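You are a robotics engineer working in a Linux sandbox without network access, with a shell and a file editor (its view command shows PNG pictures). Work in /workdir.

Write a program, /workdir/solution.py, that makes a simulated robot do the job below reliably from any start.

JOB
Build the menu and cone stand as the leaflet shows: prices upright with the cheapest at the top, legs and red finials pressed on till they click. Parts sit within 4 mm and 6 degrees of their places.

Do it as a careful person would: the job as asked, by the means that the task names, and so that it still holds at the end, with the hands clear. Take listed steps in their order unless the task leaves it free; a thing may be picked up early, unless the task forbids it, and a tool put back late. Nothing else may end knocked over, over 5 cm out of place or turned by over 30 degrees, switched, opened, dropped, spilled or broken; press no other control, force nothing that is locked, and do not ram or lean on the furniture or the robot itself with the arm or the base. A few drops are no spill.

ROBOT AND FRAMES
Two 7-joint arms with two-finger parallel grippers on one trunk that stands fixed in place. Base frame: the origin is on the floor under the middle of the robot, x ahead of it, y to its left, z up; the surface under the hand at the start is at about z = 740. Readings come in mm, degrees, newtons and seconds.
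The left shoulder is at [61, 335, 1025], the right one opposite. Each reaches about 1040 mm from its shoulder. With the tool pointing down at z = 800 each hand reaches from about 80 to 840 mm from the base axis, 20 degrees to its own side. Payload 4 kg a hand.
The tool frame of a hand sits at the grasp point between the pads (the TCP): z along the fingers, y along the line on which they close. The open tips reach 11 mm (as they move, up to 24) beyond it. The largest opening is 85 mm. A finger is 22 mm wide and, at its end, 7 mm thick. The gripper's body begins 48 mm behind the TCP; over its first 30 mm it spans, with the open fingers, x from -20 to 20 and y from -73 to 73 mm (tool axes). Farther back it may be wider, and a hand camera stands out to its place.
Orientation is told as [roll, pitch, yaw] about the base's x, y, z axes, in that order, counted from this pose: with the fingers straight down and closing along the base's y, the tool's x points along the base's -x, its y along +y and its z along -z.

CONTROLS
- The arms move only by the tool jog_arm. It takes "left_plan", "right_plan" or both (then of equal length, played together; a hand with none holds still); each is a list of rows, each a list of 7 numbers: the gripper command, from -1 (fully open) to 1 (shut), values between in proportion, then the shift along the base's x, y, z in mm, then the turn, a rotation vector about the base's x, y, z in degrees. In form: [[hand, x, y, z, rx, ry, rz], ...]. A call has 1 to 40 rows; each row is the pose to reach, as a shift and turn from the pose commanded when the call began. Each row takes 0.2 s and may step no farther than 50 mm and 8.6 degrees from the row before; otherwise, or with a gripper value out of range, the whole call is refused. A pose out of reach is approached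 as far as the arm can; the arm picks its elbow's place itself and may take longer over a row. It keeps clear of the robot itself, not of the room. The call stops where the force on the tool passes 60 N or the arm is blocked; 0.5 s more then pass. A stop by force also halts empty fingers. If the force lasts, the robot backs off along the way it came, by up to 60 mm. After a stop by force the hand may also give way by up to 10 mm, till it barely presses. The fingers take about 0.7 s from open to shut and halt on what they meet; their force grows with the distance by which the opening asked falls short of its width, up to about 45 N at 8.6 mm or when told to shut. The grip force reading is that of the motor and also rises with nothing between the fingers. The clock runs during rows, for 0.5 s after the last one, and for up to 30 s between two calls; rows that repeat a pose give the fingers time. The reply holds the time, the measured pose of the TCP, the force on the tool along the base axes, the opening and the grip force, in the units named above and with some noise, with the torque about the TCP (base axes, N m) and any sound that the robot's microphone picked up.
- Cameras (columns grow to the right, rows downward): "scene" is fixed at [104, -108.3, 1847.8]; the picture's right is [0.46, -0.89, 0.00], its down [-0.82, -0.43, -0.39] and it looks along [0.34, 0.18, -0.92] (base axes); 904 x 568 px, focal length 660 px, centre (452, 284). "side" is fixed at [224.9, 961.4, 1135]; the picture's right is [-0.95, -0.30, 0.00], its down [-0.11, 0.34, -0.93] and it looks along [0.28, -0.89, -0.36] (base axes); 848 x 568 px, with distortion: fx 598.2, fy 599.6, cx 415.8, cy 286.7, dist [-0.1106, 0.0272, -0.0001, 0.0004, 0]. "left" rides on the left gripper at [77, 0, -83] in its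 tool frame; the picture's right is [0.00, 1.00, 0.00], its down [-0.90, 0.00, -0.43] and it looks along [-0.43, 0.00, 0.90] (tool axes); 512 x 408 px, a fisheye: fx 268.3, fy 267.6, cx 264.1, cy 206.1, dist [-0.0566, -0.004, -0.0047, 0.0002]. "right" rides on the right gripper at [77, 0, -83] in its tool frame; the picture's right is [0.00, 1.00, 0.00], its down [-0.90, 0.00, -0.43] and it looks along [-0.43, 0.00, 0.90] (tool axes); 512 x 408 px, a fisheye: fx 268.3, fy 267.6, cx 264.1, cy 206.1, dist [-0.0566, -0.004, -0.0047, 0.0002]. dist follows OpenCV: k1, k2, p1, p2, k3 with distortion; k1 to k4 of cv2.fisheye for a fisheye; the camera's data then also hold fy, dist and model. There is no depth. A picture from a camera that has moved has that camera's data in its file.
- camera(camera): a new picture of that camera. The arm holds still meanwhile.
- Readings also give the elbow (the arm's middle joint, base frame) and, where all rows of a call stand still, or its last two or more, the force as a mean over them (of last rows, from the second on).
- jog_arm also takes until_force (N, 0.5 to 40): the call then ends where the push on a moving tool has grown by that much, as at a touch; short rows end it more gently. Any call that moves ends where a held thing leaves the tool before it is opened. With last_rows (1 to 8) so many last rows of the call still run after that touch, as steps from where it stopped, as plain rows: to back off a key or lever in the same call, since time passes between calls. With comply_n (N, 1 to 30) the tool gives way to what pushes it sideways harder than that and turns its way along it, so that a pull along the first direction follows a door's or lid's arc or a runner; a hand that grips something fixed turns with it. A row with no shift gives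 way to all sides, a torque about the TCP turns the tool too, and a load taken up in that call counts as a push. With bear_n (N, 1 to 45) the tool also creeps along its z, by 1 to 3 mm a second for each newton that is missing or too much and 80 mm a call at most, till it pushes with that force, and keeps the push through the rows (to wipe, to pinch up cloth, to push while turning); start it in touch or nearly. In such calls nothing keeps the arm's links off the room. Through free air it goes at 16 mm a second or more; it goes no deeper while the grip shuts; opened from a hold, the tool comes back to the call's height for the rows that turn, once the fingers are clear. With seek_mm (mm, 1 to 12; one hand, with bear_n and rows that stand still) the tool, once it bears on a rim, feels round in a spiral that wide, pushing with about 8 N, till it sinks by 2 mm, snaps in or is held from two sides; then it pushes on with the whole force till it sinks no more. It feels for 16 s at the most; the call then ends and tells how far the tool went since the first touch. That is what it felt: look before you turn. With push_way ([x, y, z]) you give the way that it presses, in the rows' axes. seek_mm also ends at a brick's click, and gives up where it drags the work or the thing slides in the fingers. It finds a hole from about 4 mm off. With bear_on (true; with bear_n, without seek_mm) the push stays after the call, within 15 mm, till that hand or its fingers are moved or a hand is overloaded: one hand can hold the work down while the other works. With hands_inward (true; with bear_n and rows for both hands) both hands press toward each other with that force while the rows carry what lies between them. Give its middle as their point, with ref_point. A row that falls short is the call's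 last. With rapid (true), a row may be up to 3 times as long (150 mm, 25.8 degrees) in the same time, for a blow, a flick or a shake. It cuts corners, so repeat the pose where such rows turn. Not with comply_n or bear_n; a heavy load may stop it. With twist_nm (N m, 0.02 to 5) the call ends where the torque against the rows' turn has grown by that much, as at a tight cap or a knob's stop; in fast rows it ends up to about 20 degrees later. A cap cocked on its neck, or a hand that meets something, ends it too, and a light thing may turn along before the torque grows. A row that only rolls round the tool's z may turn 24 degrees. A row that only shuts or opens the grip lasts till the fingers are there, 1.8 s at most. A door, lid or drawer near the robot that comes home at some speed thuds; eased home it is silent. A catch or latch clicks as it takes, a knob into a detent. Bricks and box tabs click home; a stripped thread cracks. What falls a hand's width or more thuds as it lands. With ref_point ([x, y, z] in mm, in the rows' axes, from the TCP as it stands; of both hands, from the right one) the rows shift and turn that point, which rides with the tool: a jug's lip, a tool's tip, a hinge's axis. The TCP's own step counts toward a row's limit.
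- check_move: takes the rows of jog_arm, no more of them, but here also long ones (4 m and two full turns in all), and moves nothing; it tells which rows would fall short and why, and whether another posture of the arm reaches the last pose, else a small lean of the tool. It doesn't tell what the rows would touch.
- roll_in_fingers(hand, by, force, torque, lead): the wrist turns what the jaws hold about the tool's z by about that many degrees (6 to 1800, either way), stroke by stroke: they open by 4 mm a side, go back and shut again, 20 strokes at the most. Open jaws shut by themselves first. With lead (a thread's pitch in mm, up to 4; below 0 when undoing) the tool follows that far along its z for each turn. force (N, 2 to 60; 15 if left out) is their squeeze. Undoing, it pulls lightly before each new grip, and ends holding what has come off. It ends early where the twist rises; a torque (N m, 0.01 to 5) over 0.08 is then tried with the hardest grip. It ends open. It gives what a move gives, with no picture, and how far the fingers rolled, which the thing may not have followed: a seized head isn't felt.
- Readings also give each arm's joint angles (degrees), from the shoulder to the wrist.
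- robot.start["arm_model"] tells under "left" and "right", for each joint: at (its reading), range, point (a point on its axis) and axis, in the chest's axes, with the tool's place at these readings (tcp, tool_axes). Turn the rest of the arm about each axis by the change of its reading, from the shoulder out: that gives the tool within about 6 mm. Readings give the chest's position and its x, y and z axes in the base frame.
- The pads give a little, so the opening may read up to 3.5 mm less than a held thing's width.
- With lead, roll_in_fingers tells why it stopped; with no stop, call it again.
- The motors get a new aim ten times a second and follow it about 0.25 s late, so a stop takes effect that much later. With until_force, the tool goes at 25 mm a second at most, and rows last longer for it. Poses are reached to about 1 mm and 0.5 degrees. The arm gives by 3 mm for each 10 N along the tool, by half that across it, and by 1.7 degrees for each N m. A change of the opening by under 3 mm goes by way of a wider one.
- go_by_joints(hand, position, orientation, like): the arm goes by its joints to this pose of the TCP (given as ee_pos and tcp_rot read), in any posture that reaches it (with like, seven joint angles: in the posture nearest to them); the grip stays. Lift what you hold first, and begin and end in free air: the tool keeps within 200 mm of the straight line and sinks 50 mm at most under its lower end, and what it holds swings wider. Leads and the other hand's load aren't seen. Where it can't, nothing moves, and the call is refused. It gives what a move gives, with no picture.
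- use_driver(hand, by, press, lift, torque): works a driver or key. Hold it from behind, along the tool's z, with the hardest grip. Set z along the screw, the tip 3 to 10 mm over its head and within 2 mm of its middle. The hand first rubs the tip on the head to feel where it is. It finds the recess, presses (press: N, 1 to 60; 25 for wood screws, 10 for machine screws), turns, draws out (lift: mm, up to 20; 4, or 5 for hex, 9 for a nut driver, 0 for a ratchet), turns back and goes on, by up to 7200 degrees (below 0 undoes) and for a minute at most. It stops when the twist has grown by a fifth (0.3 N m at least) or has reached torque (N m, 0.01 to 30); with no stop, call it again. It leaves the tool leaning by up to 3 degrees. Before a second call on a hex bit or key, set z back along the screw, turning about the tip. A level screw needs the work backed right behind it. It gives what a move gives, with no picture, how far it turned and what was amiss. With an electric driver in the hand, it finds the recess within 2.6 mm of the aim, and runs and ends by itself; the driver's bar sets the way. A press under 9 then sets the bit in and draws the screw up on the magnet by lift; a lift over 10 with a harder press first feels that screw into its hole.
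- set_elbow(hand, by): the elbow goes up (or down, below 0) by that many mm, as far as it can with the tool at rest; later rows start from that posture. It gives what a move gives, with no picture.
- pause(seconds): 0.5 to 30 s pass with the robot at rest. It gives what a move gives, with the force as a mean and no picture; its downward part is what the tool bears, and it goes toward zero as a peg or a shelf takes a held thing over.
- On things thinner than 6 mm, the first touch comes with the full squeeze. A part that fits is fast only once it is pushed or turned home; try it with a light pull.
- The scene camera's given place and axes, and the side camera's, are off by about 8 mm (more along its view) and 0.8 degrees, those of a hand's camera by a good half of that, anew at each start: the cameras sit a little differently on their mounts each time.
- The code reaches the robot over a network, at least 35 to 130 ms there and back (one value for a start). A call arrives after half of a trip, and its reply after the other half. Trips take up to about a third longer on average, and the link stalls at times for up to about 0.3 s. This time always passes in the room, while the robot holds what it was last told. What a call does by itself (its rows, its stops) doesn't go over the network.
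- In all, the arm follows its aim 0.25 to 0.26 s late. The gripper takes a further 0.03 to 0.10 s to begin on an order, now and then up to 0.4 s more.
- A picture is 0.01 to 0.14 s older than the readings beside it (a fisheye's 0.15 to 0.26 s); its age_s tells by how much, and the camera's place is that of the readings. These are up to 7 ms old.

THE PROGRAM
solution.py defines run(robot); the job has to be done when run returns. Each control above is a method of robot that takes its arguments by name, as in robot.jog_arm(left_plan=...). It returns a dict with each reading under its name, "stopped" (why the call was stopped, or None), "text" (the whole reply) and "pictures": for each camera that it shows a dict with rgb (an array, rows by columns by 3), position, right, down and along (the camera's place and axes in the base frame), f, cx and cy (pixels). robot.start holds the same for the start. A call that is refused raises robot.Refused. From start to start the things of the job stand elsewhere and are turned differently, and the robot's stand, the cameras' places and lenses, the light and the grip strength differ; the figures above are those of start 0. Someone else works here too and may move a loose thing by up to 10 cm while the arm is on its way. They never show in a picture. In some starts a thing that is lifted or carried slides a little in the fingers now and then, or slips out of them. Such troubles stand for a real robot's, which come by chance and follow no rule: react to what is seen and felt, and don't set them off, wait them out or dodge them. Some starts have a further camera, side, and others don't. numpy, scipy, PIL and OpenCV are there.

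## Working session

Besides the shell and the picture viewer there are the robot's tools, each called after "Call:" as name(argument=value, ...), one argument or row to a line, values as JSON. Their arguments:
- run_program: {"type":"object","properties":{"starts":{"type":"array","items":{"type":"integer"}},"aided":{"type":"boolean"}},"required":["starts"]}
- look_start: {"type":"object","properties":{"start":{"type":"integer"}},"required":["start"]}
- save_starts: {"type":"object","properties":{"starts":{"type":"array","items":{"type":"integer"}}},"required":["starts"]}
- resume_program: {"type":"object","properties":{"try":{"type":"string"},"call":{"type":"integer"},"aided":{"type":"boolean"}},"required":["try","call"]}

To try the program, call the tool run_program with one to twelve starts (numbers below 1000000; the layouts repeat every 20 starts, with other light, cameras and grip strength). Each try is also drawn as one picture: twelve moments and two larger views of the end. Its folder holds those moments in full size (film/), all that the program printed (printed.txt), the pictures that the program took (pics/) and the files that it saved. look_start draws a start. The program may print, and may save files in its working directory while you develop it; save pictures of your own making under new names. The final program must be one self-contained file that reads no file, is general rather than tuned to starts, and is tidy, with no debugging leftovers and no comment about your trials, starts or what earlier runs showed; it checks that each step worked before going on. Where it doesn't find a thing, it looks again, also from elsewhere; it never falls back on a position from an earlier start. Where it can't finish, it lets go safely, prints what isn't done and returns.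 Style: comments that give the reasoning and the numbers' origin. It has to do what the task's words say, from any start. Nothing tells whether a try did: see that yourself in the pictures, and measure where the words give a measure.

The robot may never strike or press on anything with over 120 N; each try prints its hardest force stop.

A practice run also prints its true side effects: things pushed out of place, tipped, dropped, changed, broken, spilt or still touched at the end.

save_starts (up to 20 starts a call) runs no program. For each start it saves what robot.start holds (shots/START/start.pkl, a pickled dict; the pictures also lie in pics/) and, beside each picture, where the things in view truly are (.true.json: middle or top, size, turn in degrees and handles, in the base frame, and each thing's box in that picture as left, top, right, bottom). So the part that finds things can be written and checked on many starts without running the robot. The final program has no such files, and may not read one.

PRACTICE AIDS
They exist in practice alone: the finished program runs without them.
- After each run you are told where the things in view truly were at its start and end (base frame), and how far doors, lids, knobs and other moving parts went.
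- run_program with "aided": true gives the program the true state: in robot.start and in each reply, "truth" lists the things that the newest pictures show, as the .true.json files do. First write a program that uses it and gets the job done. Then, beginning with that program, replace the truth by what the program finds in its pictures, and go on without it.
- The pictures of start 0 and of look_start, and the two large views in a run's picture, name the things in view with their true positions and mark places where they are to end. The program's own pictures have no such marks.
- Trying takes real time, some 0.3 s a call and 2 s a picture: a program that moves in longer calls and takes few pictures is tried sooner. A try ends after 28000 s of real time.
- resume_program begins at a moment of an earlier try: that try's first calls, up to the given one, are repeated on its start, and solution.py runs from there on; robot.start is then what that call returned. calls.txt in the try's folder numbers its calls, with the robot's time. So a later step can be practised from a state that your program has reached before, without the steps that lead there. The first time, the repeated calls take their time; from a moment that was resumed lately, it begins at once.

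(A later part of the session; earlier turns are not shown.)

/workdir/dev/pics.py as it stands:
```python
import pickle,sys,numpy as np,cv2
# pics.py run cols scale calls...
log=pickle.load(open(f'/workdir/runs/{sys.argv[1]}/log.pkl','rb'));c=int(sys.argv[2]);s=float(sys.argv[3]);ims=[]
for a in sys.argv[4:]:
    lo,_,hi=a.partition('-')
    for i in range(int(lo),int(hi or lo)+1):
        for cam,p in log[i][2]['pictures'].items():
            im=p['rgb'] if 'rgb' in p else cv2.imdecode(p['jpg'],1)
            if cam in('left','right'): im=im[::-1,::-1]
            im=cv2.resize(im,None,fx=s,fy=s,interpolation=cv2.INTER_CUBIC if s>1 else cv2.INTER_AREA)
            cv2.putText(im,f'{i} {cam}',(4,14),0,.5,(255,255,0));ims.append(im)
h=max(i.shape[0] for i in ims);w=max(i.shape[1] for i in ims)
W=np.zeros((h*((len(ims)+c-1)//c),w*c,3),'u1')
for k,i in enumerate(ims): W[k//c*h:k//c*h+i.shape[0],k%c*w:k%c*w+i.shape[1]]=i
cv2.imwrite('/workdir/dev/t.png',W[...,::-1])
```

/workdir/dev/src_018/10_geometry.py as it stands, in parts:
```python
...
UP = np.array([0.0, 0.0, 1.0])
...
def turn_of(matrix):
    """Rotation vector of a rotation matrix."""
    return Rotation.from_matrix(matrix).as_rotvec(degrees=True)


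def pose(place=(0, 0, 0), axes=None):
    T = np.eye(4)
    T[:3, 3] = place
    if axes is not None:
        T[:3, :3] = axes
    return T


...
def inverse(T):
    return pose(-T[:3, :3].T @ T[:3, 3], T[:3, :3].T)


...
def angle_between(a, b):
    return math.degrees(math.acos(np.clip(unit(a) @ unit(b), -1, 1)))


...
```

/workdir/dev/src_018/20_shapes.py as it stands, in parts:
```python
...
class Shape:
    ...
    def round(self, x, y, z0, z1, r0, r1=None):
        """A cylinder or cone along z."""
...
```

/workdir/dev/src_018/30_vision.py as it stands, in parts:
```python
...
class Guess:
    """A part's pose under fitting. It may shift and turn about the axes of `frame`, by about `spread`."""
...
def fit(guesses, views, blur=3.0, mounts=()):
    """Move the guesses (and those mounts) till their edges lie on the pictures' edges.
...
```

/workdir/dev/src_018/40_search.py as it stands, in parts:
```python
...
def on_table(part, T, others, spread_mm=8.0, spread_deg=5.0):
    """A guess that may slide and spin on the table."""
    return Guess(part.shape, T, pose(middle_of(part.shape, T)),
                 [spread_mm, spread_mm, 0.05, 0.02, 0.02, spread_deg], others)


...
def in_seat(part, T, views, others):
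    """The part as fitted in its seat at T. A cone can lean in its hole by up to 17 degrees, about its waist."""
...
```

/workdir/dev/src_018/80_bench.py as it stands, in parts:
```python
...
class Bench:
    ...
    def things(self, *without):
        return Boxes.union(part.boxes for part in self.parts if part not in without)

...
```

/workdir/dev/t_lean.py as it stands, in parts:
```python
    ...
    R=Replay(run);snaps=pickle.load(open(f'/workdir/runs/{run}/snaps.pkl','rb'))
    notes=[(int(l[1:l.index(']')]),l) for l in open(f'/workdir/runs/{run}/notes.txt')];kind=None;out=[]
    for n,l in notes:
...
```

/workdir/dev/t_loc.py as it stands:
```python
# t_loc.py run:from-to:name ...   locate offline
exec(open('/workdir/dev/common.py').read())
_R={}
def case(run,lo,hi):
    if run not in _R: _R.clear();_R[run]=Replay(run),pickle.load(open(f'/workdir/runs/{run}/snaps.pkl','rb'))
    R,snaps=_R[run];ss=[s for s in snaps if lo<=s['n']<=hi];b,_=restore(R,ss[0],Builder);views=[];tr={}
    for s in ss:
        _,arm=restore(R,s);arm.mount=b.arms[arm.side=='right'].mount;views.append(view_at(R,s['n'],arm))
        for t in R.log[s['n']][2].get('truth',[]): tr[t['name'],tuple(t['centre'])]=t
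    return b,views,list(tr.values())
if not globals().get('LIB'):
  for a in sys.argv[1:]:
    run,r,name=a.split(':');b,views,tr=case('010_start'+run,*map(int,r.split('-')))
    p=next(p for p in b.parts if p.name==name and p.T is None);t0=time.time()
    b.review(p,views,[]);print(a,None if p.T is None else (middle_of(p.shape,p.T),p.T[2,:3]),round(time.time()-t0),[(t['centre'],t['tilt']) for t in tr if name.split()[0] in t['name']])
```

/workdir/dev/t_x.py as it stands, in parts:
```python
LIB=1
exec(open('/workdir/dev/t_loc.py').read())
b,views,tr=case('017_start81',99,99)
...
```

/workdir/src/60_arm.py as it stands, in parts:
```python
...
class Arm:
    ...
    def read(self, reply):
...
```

Call:
run_program(
  starts=[140,141,142,143,144,145,146,147,148,149,150,151],
)

```text
start 140: the program ran to its end; ended at 1102 s after 675 calls; force stops 0; side effects: none; picture: runs/018_start140/film.png
truly, at the start (base frame, mm): menu stand foot middle [524.0, 24.0, 763.0], turned -95.0 degrees; grooved post middle [528.0, -279.0, 755.0], turned 82.0 degrees; grooved post middle [452.0, -290.0, 755.0], turned 90.0 degrees; white price slat middle [422.0, 376.0, 751.0], turned -90.0 degrees; yellow price slat middle [614.0, 302.0, 751.0], turned -94.0 degrees; orange price slat middle [317.0, 425.0, 751.0], turned -108.0 degrees; purple price slat middle [473.0, 371.0, 751.0], turned -93.0 degrees; brown price slat middle [380.0, 370.0, 751.0], turned -90.0 degrees; pink price slat middle [533.0, 408.0, 751.0], turned -99.0 degrees; top rail middle [458.0, 233.0, 768.0], turned 0.0 degrees; steel drip trough middle [385.0, -322.0, 748.0], turned 85.0 degrees; cone rail middle [691.0, -210.0, 747.0], turned -105.0 degrees; card cone middle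 [348.0, 125.0, 755.0], turned -90.0 degrees; card cone middle [348.0, 33.0, 755.0], turned -90.0 degrees; card cone middle [348.0, -59.0, 755.0], turned -90.0 degrees; red finial middle [290.0, -266.0, 752.0], turned -137.0 degrees
truly, at the end (base frame, mm): menu stand foot middle [524.0, 24.0, 763.0], turned -95.0 degrees; grooved post middle [584.0, 125.0, 864.0], turned -95.0 degrees; grooved post middle [567.0, -84.0, 864.0], turned 85.0 degrees; white price slat middle [577.0, 21.0, 937.0], turned 85.0 degrees; yellow price slat middle [577.0, 21.0, 915.0], turned -95.0 degrees; orange price slat middle [576.0, 21.0, 893.0], turned -95.0 degrees; purple price slat middle [576.0, 20.0, 871.0], turned 85.0 degrees; brown price slat middle [576.0, 21.0, 849.0], turned -95.0 degrees; pink price slat middle [576.0, 20.0, 827.0], turned 86.0 degrees; top rail middle [576.0, 21.0, 978.0], turned 86.0 degrees; steel drip trough middle [482.0, 26.0, 778.0], turned -94.0 degrees; cone rail middle [483.0, 28.0, 832.0], turned -95.0 degrees; card cone middle [476.0, -40.0, 832.0], turned 0.0 degrees; card cone middle [482.0, 27.0, 831.0], turned -36.0 degrees; card cone middle [489.0, 97.0, 831.0], turned -144.0 degrees; red finial middle [584.0, 125.0, 979.0], turned -91.0 degrees
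Setback: the cone is not seen in its seat.
Setback: the cone leans in its hole.
Setback: the cone is not where it was.
The stand is built.

start 141: the program ran to its end; ended at 922 s after 580 calls; force stops 0; side effects: none; picture: runs/018_start141/film.png
truly, at the start (base frame, mm): menu stand foot middle [641.0, -188.0, 763.0], turned -91.0 degrees; grooved post middle [625.0, -480.0, 755.0], turned 90.0 degrees; grooved post middle [546.0, -527.0, 755.0], turned 90.0 degrees; white price slat middle [512.0, 193.0, 751.0], turned -97.0 degrees; yellow price slat middle [697.0, 204.0, 751.0], turned -85.0 degrees; orange price slat middle [436.0, 209.0, 751.0], turned -94.0 degrees; purple price slat middle [577.0, 271.0, 751.0], turned -86.0 degrees; brown price slat middle [370.0, 211.0, 751.0], turned 83.0 degrees; pink price slat middle [640.0, 187.0, 751.0], turned -88.0 degrees; top rail middle [513.0, 10.0, 768.0], turned -5.0 degrees; steel drip trough middle [487.0, -475.0, 748.0], turned -90.0 degrees; cone rail middle [787.0, -499.0, 747.0], turned 155.0 degrees; card cone middle [448.0, -75.0, 755.0], turned -90.0 degrees; card cone middle [448.0, -167.0, 755.0], turned -90.0 degrees; card cone middle [448.0, -259.0, 755.0], turned -90.0 degrees; red finial middle [425.0, -520.0, 752.0], turned -129.0 degrees
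truly, at the end (base frame, mm): menu stand foot middle [641.0, -188.0, 763.0], turned -91.0 degrees; grooved post middle [695.0, -83.0, 864.0], turned -91.0 degrees; grooved post middle [691.0, -294.0, 864.0], turned 89.0 degrees; white price slat middle [693.0, -187.0, 937.0], turned -91.0 degrees; yellow price slat middle [693.0, -188.0, 915.0], turned -91.0 degrees; orange price slat middle [693.0, -188.0, 893.0], turned -91.0 degrees; purple price slat middle [693.0, -188.0, 871.0], turned -91.0 degrees; brown price slat middle [693.0, -189.0, 849.0], turned 89.0 degrees; pink price slat middle [694.0, -188.0, 827.0], turned -91.0 degrees; top rail middle [692.0, -188.0, 978.0], turned 89.0 degrees; steel drip trough middle [600.0, -188.0, 778.0], turned 90.0 degrees; cone rail middle [599.0, -187.0, 832.0], turned -91.0 degrees; card cone middle [598.0, -189.0, 832.0], turned -16.0 degrees; card cone middle [597.0, -256.0, 831.0], turned -31.0 degrees; card cone middle [598.0, -119.0, 832.0], turned -166.0 degrees; red finial middle [691.0, -294.0, 979.0], turned 44.0 degrees
The stand is built.

start 142: the program ran to its end; ended at 990 s after 623 calls; force stops 0; side effects: none; picture: runs/018_start142/film.png
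truly, at the start (base frame, mm): menu stand foot middle [645.0, -74.0, 763.0], turned 87.0 degrees; grooved post middle [620.0, -403.0, 755.0], turned 92.0 degrees; grooved post middle [559.0, -391.0, 755.0], turned 85.0 degrees; white price slat middle [513.0, 257.0, 751.0], turned -90.0 degrees; yellow price slat middle [672.0, 292.0, 751.0], turned -87.0 degrees; orange price slat middle [439.0, 317.0, 751.0], turned 99.0 degrees; purple price slat middle [553.0, 298.0, 751.0], turned -95.0 degrees; brown price slat middle [483.0, 260.0, 751.0], turned -91.0 degrees; pink price slat middle [621.0, 267.0, 751.0], turned -88.0 degrees; top rail middle [559.0, 115.0, 768.0], turned -4.0 degrees; steel drip trough middle [473.0, -392.0, 748.0], turned -89.0 degrees; cone rail middle [786.0, -435.0, 747.0], turned 154.0 degrees; card cone middle [448.0, 25.0, 755.0], turned -90.0 degrees; card cone middle [449.0, -67.0, 755.0], turned -90.0 degrees; card cone middle [449.0, -159.0, 755.0], turned -90.0 degrees; red finial middle [409.0, -331.0, 752.0], turned 60.0 degrees
truly, at the end (base frame, mm): menu stand foot middle [645.0, -74.0, 763.0], turned 87.0 degrees; grooved post middle [600.0, 34.0, 864.0], turned -93.0 degrees; grooved post middle [587.0, -176.0, 864.0], turned 87.0 degrees; white price slat middle [594.0, -71.0, 937.0], turned -94.0 degrees; yellow price slat middle [594.0, -71.0, 915.0], turned -93.0 degrees; orange price slat middle [594.0, -70.0, 893.0], turned 87.0 degrees; purple price slat middle [594.0, -70.0, 871.0], turned -93.0 degrees; brown price slat middle [594.0, -71.0, 849.0], turned -93.0 degrees; pink price slat middle [593.0, -70.0, 827.0], turned -94.0 degrees; top rail middle [593.0, -71.0, 978.0], turned 87.0 degrees; steel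 drip trough middle [689.0, -78.0, 778.0], turned 87.0 degrees; cone rail middle [687.0, -77.0, 832.0], turned -93.0 degrees; card cone middle [687.0, -76.0, 831.0], turned -19.0 degrees; card cone middle [684.0, -145.0, 831.0], turned 12.0 degrees; card cone middle [691.0, -9.0, 831.0], turned -159.0 degrees; red finial middle [587.0, -176.0, 979.0], turned -63.0 degrees
The stand is built.

start 143: the program ran to its end; ended at 1155 s after 681 calls; force stops 0; side effects: none; picture: runs/018_start143/film.png
truly, at the start (base frame, mm): menu stand foot middle [513.0, -9.0, 763.0], turned -93.0 degrees; grooved post middle [579.0, -370.0, 755.0], turned 108.0 degrees; grooved post middle [469.0, -301.0, 755.0], turned 102.0 degrees; white price slat middle [439.0, 362.0, 751.0], turned -83.0 degrees; yellow price slat middle [601.0, 314.0, 751.0], turned -91.0 degrees; orange price slat middle [297.0, 405.0, 751.0], turned 88.0 degrees; purple price slat middle [491.0, 313.0, 751.0], turned 90.0 degrees; brown price slat middle [336.0, 325.0, 751.0], turned -89.0 degrees; pink price slat middle [559.0, 346.0, 751.0], turned -90.0 degrees; top rail middle [468.0, 168.0, 768.0], turned -2.0 degrees; steel drip trough middle [380.0, -338.0, 748.0], turned -96.0 degrees; cone rail middle [759.0, -177.0, 747.0], turned -95.0 degrees; card cone middle [348.0, 75.0, 755.0], turned -90.0 degrees; card cone middle [348.0, -17.0, 755.0], turned -90.0 degrees; card cone middle [348.0, -109.0, 755.0], turned -90.0 degrees; red finial middle [288.0, -340.0, 752.0], turned -64.0 degrees
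truly, at the end (base frame, mm): menu stand foot middle [513.0, -9.0, 763.0], turned -93.0 degrees; grooved post middle [570.0, 94.0, 864.0], turned -92.0 degrees; grooved post middle [560.0, -116.0, 864.0], turned 89.0 degrees; white price slat middle [565.0, -11.0, 937.0], turned 87.0 degrees; yellow price slat middle [565.0, -11.0, 915.0], turned -93.0 degrees; orange price slat middle [565.0, -10.0, 893.0], turned 87.0 degrees; purple price slat middle [565.0, -11.0, 871.0], turned 87.0 degrees; brown price slat middle [565.0, -10.0, 849.0], turned -93.0 degrees; pink price slat middle [566.0, -11.0, 827.0], turned 87.0 degrees; top rail middle [564.0, -10.0, 978.0], turned 87.0 degrees; steel drip trough middle [472.0, -7.0, 778.0], turned 88.0 degrees; cone rail middle [471.0, -7.0, 832.0], turned -93.0 degrees; card cone middle [471.0, -6.0, 831.0], turned -138.0 degrees; card cone middle [468.0, -75.0, 831.0], turned 1.0 degrees; card cone middle [473.0, 62.0, 832.0], turned -164.0 degrees; red finial middle [570.0, 94.0, 979.0], turned -60.0 degrees
Setback: the cone rail has slipped out of the fingers.
The stand is built.

start 144: the program ran to its end; ended at 971 s after 612 calls; force stops 0; side effects: none; picture: runs/018_start144/film.png
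truly, at the start (base frame, mm): menu stand foot middle [544.0, -66.0, 763.0], turned -81.0 degrees; grooved post middle [607.0, -386.0, 755.0], turned 110.0 degrees; grooved post middle [464.0, -359.0, 755.0], turned 80.0 degrees; white price slat middle [621.0, 283.0, 751.0], turned 85.0 degrees; yellow price slat middle [560.0, 253.0, 751.0], turned -92.0 degrees; orange price slat middle [324.0, 262.0, 751.0], turned -81.0 degrees; purple price slat middle [487.0, 265.0, 751.0], turned -90.0 degrees; brown price slat middle [423.0, 333.0, 751.0], turned 89.0 degrees; pink price slat middle [527.0, 277.0, 751.0], turned -89.0 degrees; top rail middle [409.0, 122.0, 768.0], turned -4.0 degrees; steel drip trough middle [377.0, -350.0, 748.0], turned -92.0 degrees; cone rail middle [802.0, -376.0, 747.0], turned -63.0 degrees; card cone middle [348.0, 25.0, 755.0], turned -90.0 degrees; card cone middle [348.0, -67.0, 755.0], turned -90.0 degrees; card cone middle [348.0, -159.0, 755.0], turned -90.0 degrees; red finial middle [295.0, -443.0, 752.0], turned 5.0 degrees
truly, at the end (base frame, mm): menu stand foot middle [544.0, -66.0, 763.0], turned -81.0 degrees; grooved post middle [579.0, 45.0, 864.0], turned -80.0 degrees; grooved post middle [612.0, -162.0, 864.0], turned 99.0 degrees; white price slat middle [595.0, -58.0, 937.0], turned 99.0 degrees; yellow price slat middle [596.0, -59.0, 915.0], turned -81.0 degrees; orange price slat middle [596.0, -59.0, 893.0], turned -81.0 degrees; purple price slat middle [596.0, -59.0, 871.0], turned -81.0 degrees; brown price slat middle [596.0, -59.0, 849.0], turned -81.0 degrees; pink price slat middle [596.0, -59.0, 827.0], turned 99.0 degrees; top rail middle [595.0, -58.0, 978.0], turned -81.0 degrees; steel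 drip trough middle [502.0, -74.0, 778.0], turned -81.0 degrees; cone rail middle [502.0, -73.0, 832.0], turned 99.0 degrees; card cone middle [490.0, -5.0, 832.0], turned -161.0 degrees; card cone middle [512.0, -140.0, 831.0], turned 8.0 degrees; card cone middle [501.0, -75.0, 832.0], turned -35.0 degrees; red finial middle [579.0, 45.0, 979.0], turned -68.0 degrees
The stand is built.

start 145: the program ran to its end; ended at 1254 s after 795 calls; force stops 0; side effects: none; picture: runs/018_start145/film.png
truly, at the start (base frame, mm): menu stand foot middle [562.0, -102.0, 763.0], turned -88.0 degrees; grooved post middle [526.0, -425.0, 755.0], turned 96.0 degrees; grooved post middle [462.0, -380.0, 755.0], turned 90.0 degrees; white price slat middle [412.0, 259.0, 751.0], turned -94.0 degrees; yellow price slat middle [630.0, 282.0, 751.0], turned -105.0 degrees; orange price slat middle [323.0, 297.0, 751.0], turned -94.0 degrees; purple price slat middle [472.0, 300.0, 751.0], turned 97.0 degrees; brown price slat middle [374.0, 323.0, 751.0], turned 92.0 degrees; pink price slat middle [542.0, 300.0, 751.0], turned -78.0 degrees; top rail middle [436.0, 116.0, 768.0], turned -4.0 degrees; steel drip trough middle [396.0, -381.0, 748.0], turned -95.0 degrees; cone rail middle [670.0, -448.0, 747.0], turned 82.0 degrees; card cone middle [348.0, 25.0, 755.0], turned -90.0 degrees; card cone middle [348.0, -67.0, 755.0], turned -90.0 degrees; card cone middle [348.0, -159.0, 755.0], turned -90.0 degrees; red finial middle [325.0, -419.0, 752.0], turned -162.0 degrees
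truly, at the end (base frame, mm): menu stand foot middle [562.0, -102.0, 763.0], turned -88.0 degrees; grooved post middle [610.0, 5.0, 864.0], turned -87.0 degrees; grooved post middle [619.0, -205.0, 864.0], turned 93.0 degrees; white price slat middle [614.0, -100.0, 937.0], turned -88.0 degrees; yellow price slat middle [614.0, -100.0, 915.0], turned -88.0 degrees; orange price slat middle [614.0, -100.0, 893.0], turned -88.0 degrees; purple price slat middle [614.0, -100.0, 871.0], turned 92.0 degrees; brown price slat middle [615.0, -99.0, 849.0], turned 92.0 degrees; pink price slat middle [614.0, -100.0, 827.0], turned -87.0 degrees; top rail middle [614.0, -99.0, 978.0], turned -87.0 degrees; steel drip trough middle [521.0, -101.0, 781.0], turned 93.0 degrees; cone rail middle [520.0, -104.0, 832.0], turned -87.0 degrees; card cone middle [524.0, -173.0, 832.0], turned 18.0 degrees; card cone middle [518.0, -38.0, 835.0], turned 154.0 degrees; card cone middle [520.0, -105.0, 833.0], turned -25.0 degrees; red finial middle [610.0, 5.0, 979.0], turned 113.0 degrees
Setback: the white slat has slipped out of the fingers.
Setback: the cone has slipped out of the fingers.
The stand is built.

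start 146: the program ran to its end; ended at 1333 s after 815 calls; force stops 0; side effects: none; picture: runs/018_start146/film.png
truly, at the start (base frame, mm): menu stand foot middle [481.0, -37.0, 763.0], turned -94.0 degrees; grooved post middle [529.0, -354.0, 755.0], turned 95.0 degrees; grooved post middle [434.0, -329.0, 755.0], turned 71.0 degrees; white price slat middle [376.0, 345.0, 751.0], turned -85.0 degrees; yellow price slat middle [424.0, 168.0, 751.0], turned 169.0 degrees; orange price slat middle [284.0, 408.0, 751.0], turned 96.0 degrees; purple price slat middle [427.0, 339.0, 751.0], turned 82.0 degrees; brown price slat middle [333.0, 310.0, 751.0], turned -91.0 degrees; pink price slat middle [495.0, 319.0, 751.0], turned -89.0 degrees; top rail middle [587.0, 272.0, 768.0], turned -94.0 degrees; steel drip trough middle [324.0, -354.0, 748.0], turned -88.0 degrees; cone rail middle [687.0, -353.0, 747.0], turned -116.0 degrees; card cone middle [298.0, 75.0, 755.0], turned -90.0 degrees; card cone middle [298.0, -17.0, 755.0], turned -90.0 degrees; card cone middle [298.0, -109.0, 755.0], turned -90.0 degrees; red finial middle [264.0, -361.0, 752.0], turned -82.0 degrees
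truly, at the end (base frame, mm): menu stand foot middle [481.0, -37.0, 763.0], turned -94.0 degrees; grooved post middle [541.0, 64.0, 864.0], turned -94.0 degrees; grooved post middle [525.0, -146.0, 864.0], turned 86.0 degrees; white price slat middle [533.0, -41.0, 937.0], turned 86.0 degrees; yellow price slat middle [534.0, -40.0, 915.0], turned 86.0 degrees; orange price slat middle [533.0, -41.0, 893.0], turned 86.0 degrees; purple price slat middle [534.0, -40.0, 871.0], turned -94.0 degrees; brown price slat middle [534.0, -40.0, 849.0], turned -94.0 degrees; pink price slat middle [534.0, -41.0, 827.0], turned 86.0 degrees; top rail middle [534.0, -42.0, 978.0], turned -94.0 degrees; steel drip trough middle [439.0, -36.0, 778.0], turned -94.0 degrees; cone rail middle [439.0, -35.0, 832.0], turned 86.0 degrees; card cone middle [439.0, -35.0, 831.0], turned -124.0 degrees; card cone middle [435.0, -103.0, 831.0], turned 16.0 degrees; card cone middle [445.0, 33.0, 831.0], turned 175.0 degrees; red finial middle [541.0, 64.0, 979.0], turned -101.0 degrees
Setback: the pink slat is not where it was.
Setback: the trough has slipped out of the fingers.
The stand is built.

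start 147: the program ran to its end; ended at 1126 s after 704 calls; force stops 0; side effects: none; picture: runs/018_start147/film.png
truly, at the start (base frame, mm): menu stand foot middle [544.0, -154.0, 763.0], turned 5.0 degrees; grooved post middle [494.0, -427.0, 755.0], turned 91.0 degrees; grooved post middle [435.0, -425.0, 755.0], turned 94.0 degrees; white price slat middle [329.0, 244.0, 751.0], turned -82.0 degrees; yellow price slat middle [494.0, 307.0, 751.0], turned -72.0 degrees; orange price slat middle [277.0, 261.0, 751.0], turned -84.0 degrees; purple price slat middle [377.0, 292.0, 751.0], turned -87.0 degrees; brown price slat middle [226.0, 245.0, 751.0], turned 97.0 degrees; pink price slat middle [600.0, 254.0, 751.0], turned 87.0 degrees; top rail middle [507.0, 62.0, 768.0], turned 31.0 degrees; steel drip trough middle [344.0, -322.0, 748.0], turned -100.0 degrees; cone rail middle [654.0, -405.0, 747.0], turned -149.0 degrees; card cone middle [298.0, 25.0, 755.0], turned -90.0 degrees; card cone middle [299.0, -67.0, 755.0], turned -90.0 degrees; card cone middle [299.0, -159.0, 755.0], turned -90.0 degrees; red finial middle [270.0, -370.0, 752.0], turned 127.0 degrees
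truly, at the end (base frame, mm): menu stand foot middle [544.0, -154.0, 763.0], turned 5.0 degrees; grooved post middle [644.0, -92.0, 864.0], turned -175.0 degrees; grooved post middle [435.0, -111.0, 864.0], turned 5.0 degrees; white price slat middle [539.0, -102.0, 937.0], turned -175.0 degrees; yellow price slat middle [540.0, -101.0, 915.0], turned 5.0 degrees; orange price slat middle [541.0, -102.0, 893.0], turned -175.0 degrees; purple price slat middle [540.0, -102.0, 871.0], turned -175.0 degrees; brown price slat middle [540.0, -102.0, 849.0], turned 5.0 degrees; pink price slat middle [540.0, -101.0, 827.0], turned -175.0 degrees; top rail middle [540.0, -101.0, 978.0], turned -175.0 degrees; steel drip trough middle [548.0, -196.0, 778.0], turned 5.0 degrees; cone rail middle [548.0, -196.0, 832.0], turned -175.0 degrees; card cone middle [548.0, -196.0, 831.0], turned 50.0 degrees; card cone middle [479.0, -201.0, 832.0], turned -73.0 degrees; card cone middle [616.0, -192.0, 832.0], turned -149.0 degrees; red finial middle [435.0, -111.0, 979.0], turned 44.0 degrees
Setback: the top rail has slipped out of the fingers.
Setback: the cone leans in its hole.
The stand is built.

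start 148: the program ran to its end; ended at 1032 s after 671 calls; force stops 0; side effects: none; picture: runs/018_start148/film.png
truly, at the start (base frame, mm): menu stand foot middle [717.0, -23.0, 763.0], turned -14.0 degrees; grooved post middle [641.0, -318.0, 755.0], turned 89.0 degrees; grooved post middle [572.0, -279.0, 755.0], turned 93.0 degrees; white price slat middle [536.0, 388.0, 751.0], turned -82.0 degrees; yellow price slat middle [785.0, 292.0, 751.0], turned 88.0 degrees; orange price slat middle [420.0, 353.0, 751.0], turned -106.0 degrees; purple price slat middle [579.0, 360.0, 751.0], turned -89.0 degrees; brown price slat middle [481.0, 367.0, 751.0], turned -94.0 degrees; pink price slat middle [649.0, 354.0, 751.0], turned -86.0 degrees; top rail middle [608.0, 200.0, 768.0], turned -1.0 degrees; steel drip trough middle [464.0, -218.0, 748.0], turned 101.0 degrees; cone rail middle [795.0, -285.0, 747.0], turned -122.0 degrees; card cone middle [448.0, 125.0, 755.0], turned -90.0 degrees; card cone middle [448.0, 33.0, 755.0], turned -90.0 degrees; card cone middle [448.0, -59.0, 755.0], turned -90.0 degrees; red finial middle [391.0, -282.0, 752.0], turned -44.0 degrees
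truly, at the end (base frame, mm): menu stand foot middle [717.0, -23.0, 763.0], turned -14.0 degrees; grooved post middle [627.0, 52.0, 864.0], turned -14.0 degrees; grooved post middle [831.0, 2.0, 864.0], turned 166.0 degrees; white price slat middle [729.0, 28.0, 937.0], turned 167.0 degrees; yellow price slat middle [730.0, 27.0, 915.0], turned 166.0 degrees; orange price slat middle [729.0, 27.0, 893.0], turned -14.0 degrees; purple price slat middle [730.0, 27.0, 871.0], turned 166.0 degrees; brown price slat middle [728.0, 27.0, 849.0], turned 166.0 degrees; pink price slat middle [728.0, 27.0, 827.0], turned 166.0 degrees; top rail middle [728.0, 28.0, 978.0], turned -13.0 degrees; steel drip trough middle [707.0, -65.0, 778.0], turned -14.0 degrees; cone rail middle [707.0, -64.0, 832.0], turned 166.0 degrees; card cone middle [708.0, -65.0, 831.0], turned -74.0 degrees; card cone middle [640.0, -48.0, 832.0], turned -74.0 degrees; card cone middle [773.0, -81.0, 831.0], turned -119.0 degrees; red finial middle [627.0, 52.0, 979.0], turned 37.0 degrees
The stand is built.

start 149: the program ran to its end; ended at 1112 s after 662 calls; force stops 0; side effects: none; picture: runs/018_start149/film.png
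truly, at the start (base frame, mm): menu stand foot middle [542.0, -74.0, 763.0], turned -78.0 degrees; grooved post middle [548.0, -393.0, 755.0], turned 74.0 degrees; grooved post middle [451.0, -384.0, 755.0], turned 91.0 degrees; white price slat middle [440.0, 283.0, 751.0], turned -89.0 degrees; yellow price slat middle [557.0, 334.0, 751.0], turned 106.0 degrees; orange price slat middle [271.0, 329.0, 751.0], turned -81.0 degrees; purple price slat middle [483.0, 275.0, 751.0], turned -97.0 degrees; brown price slat middle [375.0, 316.0, 751.0], turned -108.0 degrees; pink price slat middle [634.0, 278.0, 751.0], turned 101.0 degrees; top rail middle [490.0, 109.0, 768.0], turned 2.0 degrees; steel drip trough middle [374.0, -389.0, 748.0], turned -98.0 degrees; cone rail middle [696.0, -418.0, 747.0], turned -63.0 degrees; card cone middle [348.0, 25.0, 755.0], turned -90.0 degrees; card cone middle [348.0, -67.0, 755.0], turned -90.0 degrees; card cone middle [348.0, -159.0, 755.0], turned -90.0 degrees; red finial middle [252.0, -462.0, 752.0], turned -69.0 degrees
truly, at the end (base frame, mm): menu stand foot middle [542.0, -74.0, 763.0], turned -78.0 degrees; grooved post middle [570.0, 39.0, 864.0], turned -78.0 degrees; grooved post middle [615.0, -166.0, 864.0], turned 102.0 degrees; white price slat middle [593.0, -64.0, 937.0], turned -78.0 degrees; yellow price slat middle [593.0, -64.0, 915.0], turned -78.0 degrees; orange price slat middle [593.0, -64.0, 893.0], turned -78.0 degrees; purple price slat middle [593.0, -64.0, 871.0], turned -78.0 degrees; brown price slat middle [592.0, -64.0, 849.0], turned -78.0 degrees; pink price slat middle [594.0, -64.0, 827.0], turned 102.0 degrees; top rail middle [592.0, -63.0, 978.0], turned 102.0 degrees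; steel drip trough middle [501.0, -84.0, 778.0], turned -78.0 degrees; cone rail middle [501.0, -84.0, 832.0], turned 102.0 degrees; card cone middle [486.0, -16.0, 831.0], turned -165.0 degrees; card cone middle [517.0, -151.0, 832.0], turned 12.0 degrees; card cone middle [501.0, -85.0, 832.0], turned -30.0 degrees; red finial middle [570.0, 39.0, 979.0], turned -126.0 degrees
Setback: the top rail has slipped out of the fingers.
The stand is built.

start 150: the program ran to its end; ended at 1112 s after 679 calls; force stops 0; side effects: none; picture: runs/018_start150/film.png
truly, at the start (base frame, mm): menu stand foot middle [511.0, -15.0, 763.0], turned -92.0 degrees; grooved post middle [516.0, -323.0, 755.0], turned 88.0 degrees; grooved post middle [455.0, -347.0, 755.0], turned 89.0 degrees; white price slat middle [426.0, 322.0, 751.0], turned 101.0 degrees; yellow price slat middle [635.0, 310.0, 751.0], turned -75.0 degrees; orange price slat middle [378.0, 432.0, 751.0], turned -90.0 degrees; purple price slat middle [335.0, 339.0, 751.0], turned -87.0 degrees; brown price slat middle [402.0, 197.0, 751.0], turned 178.0 degrees; pink price slat middle [564.0, 252.0, 751.0], turned -87.0 degrees; top rail middle [652.0, -69.0, 768.0], turned -103.0 degrees; steel drip trough middle [390.0, -321.0, 748.0], turned -85.0 degrees; cone rail middle [632.0, -362.0, 747.0], turned -107.0 degrees; card cone middle [348.0, 75.0, 755.0], turned -90.0 degrees; card cone middle [348.0, -17.0, 755.0], turned -90.0 degrees; card cone middle [348.0, -109.0, 755.0], turned -90.0 degrees; red finial middle [289.0, -356.0, 752.0], turned 80.0 degrees
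truly, at the end (base frame, mm): menu stand foot middle [510.0, -16.0, 763.0], turned -91.0 degrees; grooved post middle [564.0, 89.0, 864.0], turned -91.0 degrees; grooved post middle [560.0, -121.0, 864.0], turned 89.0 degrees; white price slat middle [562.0, -15.0, 937.0], turned -91.0 degrees; yellow price slat middle [563.0, -15.0, 915.0], turned -91.0 degrees; orange price slat middle [563.0, -16.0, 893.0], turned 89.0 degrees; purple price slat middle [562.0, -15.0, 871.0], turned -91.0 degrees; brown price slat middle [563.0, -15.0, 849.0], turned 89.0 degrees; pink price slat middle [562.0, -16.0, 827.0], turned -91.0 degrees; top rail middle [562.0, -16.0, 978.0], turned -91.0 degrees; steel drip trough middle [468.0, -15.0, 778.0], turned -91.0 degrees; cone rail middle [468.0, -15.0, 832.0], turned 89.0 degrees; card cone middle [468.0, -14.0, 831.0], turned -121.0 degrees; card cone middle [467.0, -84.0, 831.0], turned -23.0 degrees; card cone middle [469.0, 53.0, 831.0], turned -177.0 degrees; red finial middle [564.0, 89.0, 979.0], turned 58.0 degrees
Setback: the finial has slipped out of the fingers.
The stand is built.

start 151: the program ran to its end; ended at 1052 s after 648 calls; force stops 0; side effects: none; picture: runs/018_start151/film.png
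truly, at the start (base frame, mm): menu stand foot middle [520.0, -75.0, 763.0], turned -90.0 degrees; grooved post middle [525.0, -365.0, 755.0], turned 89.0 degrees; grooved post middle [457.0, -371.0, 755.0], turned 85.0 degrees; white price slat middle [471.0, 315.0, 751.0], turned -77.0 degrees; yellow price slat middle [579.0, 305.0, 751.0], turned -87.0 degrees; orange price slat middle [329.0, 247.0, 751.0], turned -88.0 degrees; purple price slat middle [267.0, 231.0, 751.0], turned 88.0 degrees; brown price slat middle [398.0, 341.0, 751.0], turned -95.0 degrees; pink price slat middle [638.0, 271.0, 751.0], turned -101.0 degrees; top rail middle [418.0, 115.0, 768.0], turned -1.0 degrees; steel drip trough middle [387.0, -375.0, 748.0], turned -90.0 degrees; cone rail middle [720.0, -345.0, 747.0], turned 48.0 degrees; card cone middle [348.0, 25.0, 755.0], turned -90.0 degrees; card cone middle [348.0, -67.0, 755.0], turned -90.0 degrees; card cone middle [348.0, -159.0, 755.0], turned -90.0 degrees; red finial middle [305.0, -424.0, 752.0], turned -163.0 degrees
truly, at the end (base frame, mm): menu stand foot middle [520.0, -75.0, 763.0], turned -90.0 degrees; grooved post middle [572.0, 30.0, 864.0], turned -90.0 degrees; grooved post middle [572.0, -180.0, 864.0], turned 91.0 degrees; white price slat middle [573.0, -76.0, 937.0], turned -90.0 degrees; yellow price slat middle [573.0, -75.0, 915.0], turned -90.0 degrees; orange price slat middle [572.0, -75.0, 893.0], turned -90.0 degrees; purple price slat middle [572.0, -74.0, 871.0], turned 90.0 degrees; brown price slat middle [572.0, -76.0, 849.0], turned -90.0 degrees; pink price slat middle [573.0, -75.0, 827.0], turned -90.0 degrees; top rail middle [573.0, -74.0, 978.0], turned -90.0 degrees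; steel drip trough middle [478.0, -76.0, 778.0], turned -90.0 degrees; cone rail middle [478.0, -76.0, 832.0], turned 90.0 degrees; card cone middle [477.0, -75.0, 831.0], turned -148.0 degrees; card cone middle [478.0, -144.0, 831.0], turned -3.0 degrees; card cone middle [479.0, -8.0, 831.0], turned -174.0 degrees; red finial middle [572.0, 30.0, 979.0], turned 114.0 degrees
The stand is built.
```

```bash
cd /workdir; awk '/== trough/{f=1} f' runs/018_start145/notes.txt | grep -v "  try" | cut -c1-150 | sed 's/array//g; s/  */ /g'; echo; for r in runs/018_*; do echo -n "${r#runs/}: snaps/pops $(grep ' in ' $r/notes.txt | tail -1 | sed 's/stand.*//' | awk '{print $(NF-1),$NF}') lean "; grep "\] lean" $r/notes.txt | tail -3 | awk '{printf "%s(f%s) ",$3,$4}'; echo; done
```

```text
[517] == trough install 0.0
[537] hold unsure 0.27 0.49
[537] slid [-0.4 -0.8 -0.4 1. ] 0 0.27 0.49
[540] hold unsure 0.31 0.53
[540] slid [-0.5 -0.9 -0.4 1. ] 0 0.31 0.53
[547] in True al 0.9 h -3.2 -3.2 4 0 stand ['0.57'] [ 0.7 -0.1 -0.2]
[551] check [ 0.6 1.2 1.7 -0.1 0.4 0.1] 0.54 0.91 0.73
[552] == cone rail install 0.2
[579] in True al 0.6 h -0.3 -0.3 4 0 stand ['0.71', '0.00', '0.00'] [ 0. -0. -0.]
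[583] check [-0.7 -0.2 -0.6 0.4 -0. 0.3] 0.81 0.89 0.67
[584] == cone install 0.3
[609] in True al 0.4 h 3.7 3.7 4 0 stand ['0.51', '0.84'] [0.2 0.5 0.1]
[613] check [ 0.3 -0.5 1.3 -2.3 6.2 0. ] 0.77 0.81 0.31
[613] lean 0.8 0.77 81
[613] == cone install 0.3
[640] in True al 0.6 h 2.0 2.0 4 0 stand ['0.74', '0.67'] [ 0. -0.1 -0. ]
[644] check [ 0.3 -0.3 0.6 -5.1 -5. -0. ] 0.69 0.8 0.3
[644] lean 0.4 0.82 65
[644] lean 0.4 0.69 84
[644] == cone install 0.3
[658] SETBACK the cone has slipped out of the fingers
[694] look for cone 260 [603. -43.2 836.8] None
[762] look for cone 750 [351.9 468. 825.8] (([355.2, 506.5, 756. ]), ([-1. , -0. , 0.2]))
[762] == cone install 0.1
[782] hold unsure 0.12 0.31
[782] slid [-0.6 -2.1 0.4 1. ] 1 0.12 0.31
[785] hold unsure 0.19 0.4
[785] slid [ 0.2 -1.9 0. 1. ] 1 0.19 0.4
[789] in True al 0.4 h 3.3 3.3 4 0 stand ['0.52', '0.46'] [ 0.1 -0.4 0.1]
[793] check [ 0.6 0.6 0.3 -0. 8.4 -0. ] 0.16 0.5 0.56
[793] lean 2.9 0.16 79
[793] lean 2.8 0.61 68
[793] lean 2.3 0.68 54

018_start140: snaps/pops its hole lean 1.1(f0.75) 7.4(f0.5) 
018_start141: snaps/pops 4 0 lean 1.0(f0.57) 0.6(f0.57) 0.1(f0.54) 
018_start142: snaps/pops 4 0 lean 1.2(f0.69) 0.9(f0.56) 1.7(f0.35) 
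018_start143: snaps/pops 4 0 lean 1.1(f0.83) 1.7(f0.64) 0.6(f0.78) 
018_start144: snaps/pops 4 0 lean 0.1(f0.76) 1.8(f0.74) 0.8(f0.75) 
018_start145: snaps/pops 4 0 lean 2.9(f0.16) 2.8(f0.61) 2.3(f0.68) 
018_start146: snaps/pops 4 0 lean 1.5(f0.66) 0.7(f0.58) 0.6(f0.64) 
018_start147: snaps/pops 4 0 lean 2.7(f0.68) 3.2(f0.85) 13.4(f0.12) 
018_start148: snaps/pops 4 0 lean 1.2(f0.77) 0.8(f0.61) 0.0(f0.0) 
018_start149: snaps/pops 4 0 lean 1.4(f0.48) 0.9(f0.59) 2.3(f0.46) 
018_start150: snaps/pops 4 0 lean 2.3(f0.73) 0.8(f0.67) 1.5(f0.66) 
018_start151: snaps/pops 4 0 lean 2.6(f0.7) 1.2(f0.7) 0.7(f0.75) 
```

View /workdir/runs/018_start145/film.png

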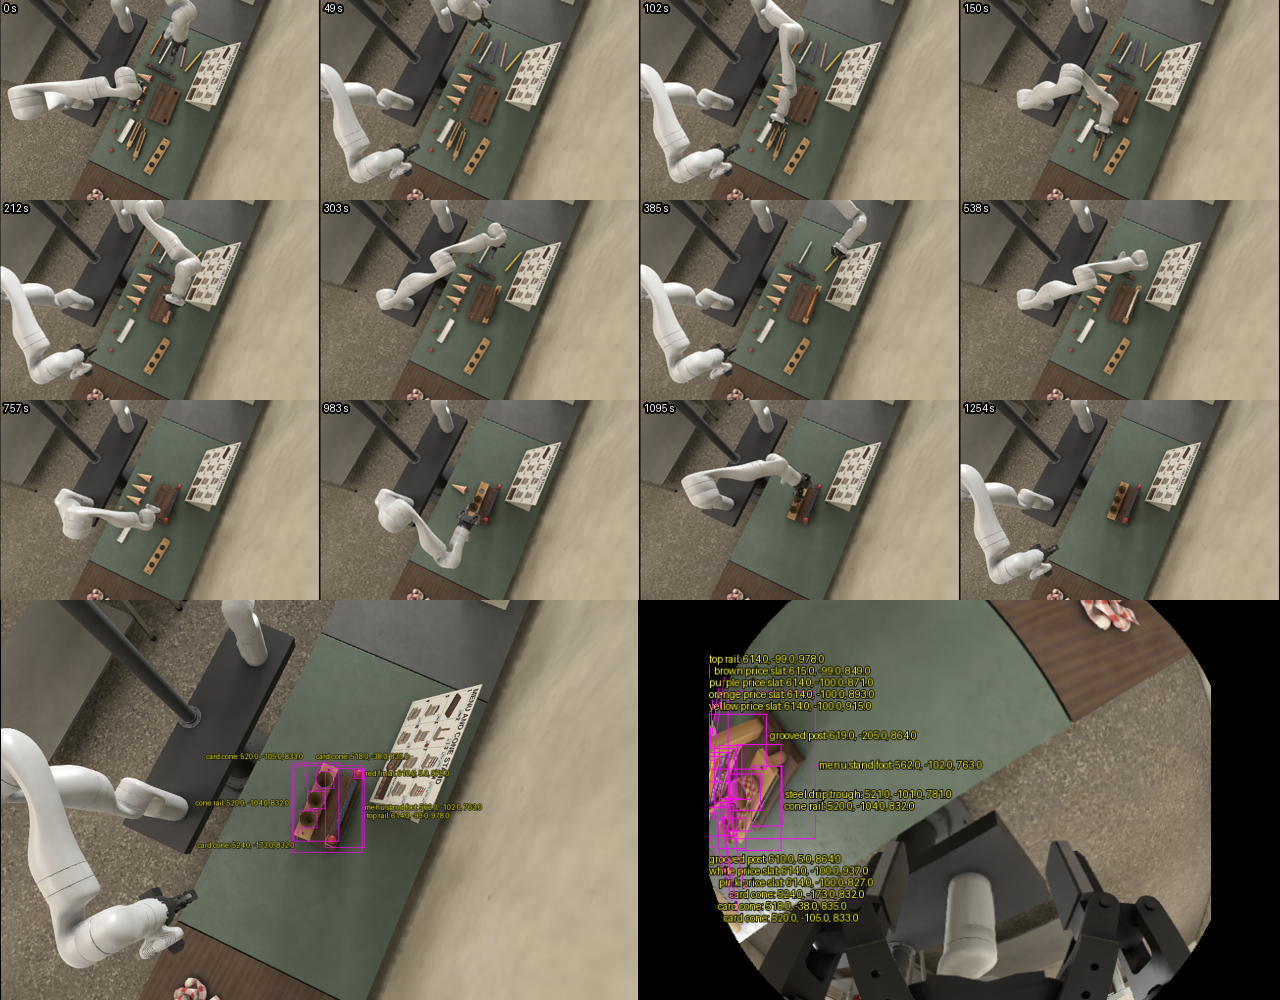

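```bash
cd /workdir; for s in 140 147 148; do echo "--$s"; awk '/== cone install/{f=1} f' runs/018_start$s/notes.txt | grep -v "  try\|hold unsure" | cut -c1-110 | sed 's/array//g; s/  */ /g; s/stand .*//'; done; python3 dev/pics.py 018_start145 3 1 537 540 551
```

```text
--140
[516] == cone install 0.9
[541] in True al 0.2 h 2.2 2.2 4 0 
[545] check [ 0.3 -0.3 0.3 5.9 3. -0. ] 0.75 0.79 0.44
[545] lean 1.1 0.75 85
[545] == cone install 0.6
[571] in True al 0.5 h 7.1 7.1 4 0 
[575] check [ 0.1 1.2 -0.3 -2.3 -6. 0. ] 0.27 0.49 0.29
[575] SETBACK the cone is not seen in its seat
[591] seat cone [-0.2 -2.6 1.4 9.8 0. -0. ] f0.28 s0.53 n283 0.4297783208238785
[591] == cone relay 3.9
[617] == cone install 0.0
[646] in True al 0.7 h 1.0 1.0 4 0 
[650] check [ 0.5 -1.6 -0.3 2.1 0.8 -0. ] 0.5 0.73 0.57
[650] lean 7.4 0.5 44
[650] SETBACK the cone leans in its hole
[650] == cone install 0.1
[654] unsure [-1.6 0.2 -0. 0. 0. 0.8] 0.21290717282405539 0.38204899430274963
[654] SETBACK the cone is not where it was
[673] seat cone [ 0.3 -2.9 0.2 6.6 5.1 0. ] f0.42 s0.61 n295 0.5038589904046725
--147
[559] == cone install 0.0
[583] in True al 0.4 h 1.0 1.0 4 0 
[587] check [ 0.1 -0.8 0.1 11.3 -7.2 -0. ] 0.71 0.74 0.36
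[587] lean 1.2 0.71 74
[587] == cone install 0.3
[613] in True al 0.2 h 1.4 1.4 4 0 
[617] check [-0.1 0.2 0.4 -1.7 -5.3 -0. ] 0.63 0.69 0.54
[617] lean 1.7 0.49 63
[617] lean 1.4 0.63 79
[617] == cone relay 3.2
[642] == cone install 0.2
[671] in True al 0.6 h 1.0 1.0 4 0 
[675] check [ 0.8 -0.1 0.5 6.9 8.1 0. ] 0.55 0.7 0.33
[675] lean 4.6 0.55 67
[675] SETBACK the cone leans in its hole
[675] == cone install 0.3
[689] slid [ 0.7 -0.5 0.2 1. ] 0 0.1 0.23
[693] slid [0.3 0.2 0.3 1. ] 0 0.08 0.21
[696] slid [0.1 0.1 0.2 1. ] 0 0.09 0.23
[698] in True al 0.3 h 1.0 1.0 4 0 
[702] check [ 0.4 -1.1 -0.2 9.8 -6.1 -0. ] 0.68 0.79 0.31
[702] lean 2.7 0.68 67
[702] lean 3.2 0.85 58
[702] lean 13.4 0.12 5
--148
[550] == cone install 0.5
[579] in True al 1.2 h 1.4 1.4 4 0 
[583] check [ 0.9 -0.1 0.4 2.2 8.2 -0. ] 0.75 0.79 0.46
[583] lean 1.6 0.75 77
[583] == cone install 0.6
[610] in True al 0.4 h 2.0 2.0 4 0 
[614] check [ 0.6 0.4 -0.1 4.1 -3.8 -0. ] 0.57 0.67 0.53
[614] lean 1.5 0.53 71
[614] lean 1.5 0.57 79
[614] == cone relay 2.8
[637] == cone install 0.2
[664] in True al 0.5 h 1.1 1.1 4 0 
[668] check [ 0.6 -0.2 1.7 -12.7 3.9 -0. ] 0.61 0.62 0.38
[668] lean 1.2 0.77 46
[668] lean 0.8 0.61 68
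[668] lean 0.0 0.0 0
```

View /workdir/dev/t.png

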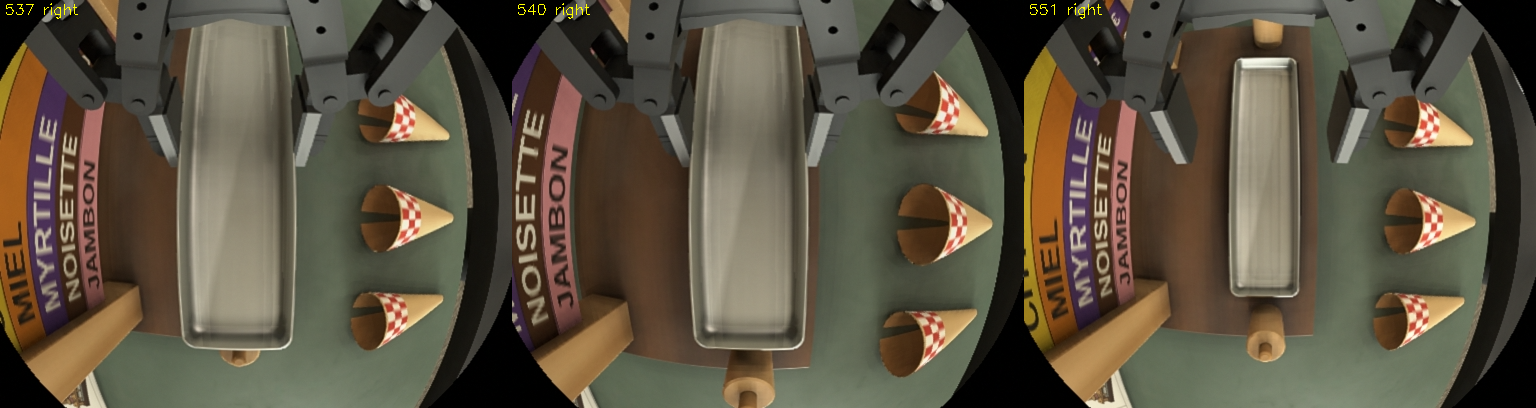

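```bash
cd /workdir; export OMP_NUM_THREADS=1 OPENBLAS_NUM_THREADS=1; cat > dev/t_trough.py <<'E'
LIB=1
exec(open('/workdir/dev/t_loc.py').read())
for run in sys.argv[1:]:
    notes=[(int(l[1:l.index(']')]),l) for l in open(f'/workdir/runs/{run}/notes.txt')];kind=None
    for n,l in notes:
        if '] == ' in l: kind=l.split('== ')[1].rsplit(' ',2)[0]
        if '] check' in l and kind=='trough':
            b,views,tr=case(run,n,n)
            p=next(p for p in b.parts if p.kind=='trough')
            foot=on_table(b.foot,b.foot.T,b.things(b.foot),1.5,0.5);fit([foot],views,3)
            T=foot.T@p.seat
            gs=[Guess(p.shape,T@pose(s),T,[1.5,1.5,1.5,1,1,1.5],b.things(p)) for s in ((0,0,0),(3.5,0,2),(-3.5,0,2),(0,3.5,2),(0,-3.5,2))]
            fit(gs,views,4);m=lambda g:g.support*g.firmness**.5;g=max(gs,key=m);D=inverse(T)@g.T
            print(run[:3],run[9:],D[:3,3].round(1),turn_of(D[:3,:3]).round(1),f'f{g.firmness:.2f} first f{gs[0].firmness:.2f}',flush=True)
E
cat > dev/t_lean4.py <<'E'
LIB=1
exec(open('/workdir/dev/t_loc.py').read())
for run in sys.argv[1:]:
    snaps=pickle.load(open(f'/workdir/runs/{run}/snaps.pkl','rb'));out=[]
    for l in open(f'/workdir/runs/{run}/notes.txt'):
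        if '] seat cone [' in l:
            n=int(l[1:l.index(']')]);b,views,tr=case(run,[s['n'] for s in snaps if s['n']<=n][-4],n)
            p=next(p for p in b.parts if p.name=='cone' and p.T is None)
            for q in [q for q in b.seated if q.kind=='cone']:
                g=in_seat(q,q.T,views,b.things(q));tt=[t['tilt'] for t in tr if t['name']=='card cone' and math.dist(t['centre'],q.middle)<20]
                out.append(f"{tt} {angle_between(g.T[:3,2],UP):.1f} f{g.firmness:.2f} s{g.support:.2f}")
    print(run[-3:],' | '.join(out),flush=True)
E
(python3 dev/t_trough.py $(cd runs; ls -d 018_* 017_start95 011_start10[17] 015_start12[38] 015_start134 014_start6[48] 014_start79) > dev/o1.txt 2>&1 &  python3 dev/t_lean4.py 018_start140 017_start81 017_start85 017_start87 017_start95 016_start80 016_start84 > dev/o2.txt 2>&1; wait); cat dev/o1.txt dev/o2.txt
```

```text
011 101 [0.2 1.9 3.2] [ 0.  -0.5  0.8] f0.94 first f0.94
011 107 [ 0.2 -0.1  3.6] [0.4 0.1 0.7] f0.91 first f0.91
014 64 [-1.6  0.7  1.8] [ 0.3 -0.   0.1] f0.93 first f0.93
014 68 [-1.7  0.9  1.5] [-0.5  0.5  0.3] f0.94 first f0.94
014 79 [-2.  -0.4  0.8] [ 0.   0.3 -0. ] f0.95 first f0.95
015 123 [-0.1 -0.1 -0.2] [ 0.1  0.1 -0.4] f0.95 first f0.95
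015 128 [-0.8  1.3  1.7] [0.2 0.1 0.1] f0.95 first f0.95
015 134 [1.2 0.8 0.4] [-0.1  0.3  0.8] f0.96 first f0.96
017 95 [ 0.9 -3.7  1.3] [-0.3 -0.2 -0.6] f0.97 first f0.97
018 140 [0.3 0.3 0.1] [ 0.  -0.  -0.1] f0.94 first f0.94
018 141 [0.7 1.4 0.7] [-0.4 -0.4  0.3] f0.96 first f0.96
018 142 [1.  1.8 1.8] [-0.1 -0.2  0.1] f0.90 first f0.90
018 143 [0.1 0.1 0.3] [ 0.   0.4 -0. ] f0.95 first f0.95
018 144 [-0.1 -0.7  1.4] [ 0.1  0.1 -0.4] f0.96 first f0.96
018 145 [-4.   1.2  2. ] [-0.2  0.4  0.1] f0.96 first f0.54
018 146 [-1.2  0.1  1.6] [ 0.1  0.2 -0.1] f0.94 first f0.94
018 147 [-0.3 -0.   0.9] [-0.1 -0.  -0.3] f0.94 first f0.94
018 148 [-0.2  0.7  1.7] [-0.4  0.5  0.1] f0.80 first f0.80
018 149 [-0.5 -0.3  2.8] [-0.4 -0.2 -0.3] f0.92 first f0.91
018 150 [-0.5  0.6  0.1] [ 0.  -0.2  0. ] f0.96 first f0.96
018 151 [0.3 0.3 1. ] [-0.1  0.   0.3] f0.95 first f0.95
140 [] 2.7 f0.40 s0.52 | [] 2.2 f0.52 s0.68 | [] 2.7 f0.53 s0.65
t81 [2] 1.4 f0.58 s0.65
t85 [3] 0.9 f0.46 s0.54 | [0] 1.5 f0.42 s0.52 | [0] 0.9 f0.37 s0.47 | [0] 2.5 f0.46 s0.53 | [0] 1.5 f0.43 s0.50
t87 [0] 1.6 f0.56 s0.64
t95 [5] 5.9 f0.56 s0.67
t80 [0] 1.7 f0.58 s0.71
t84 
```

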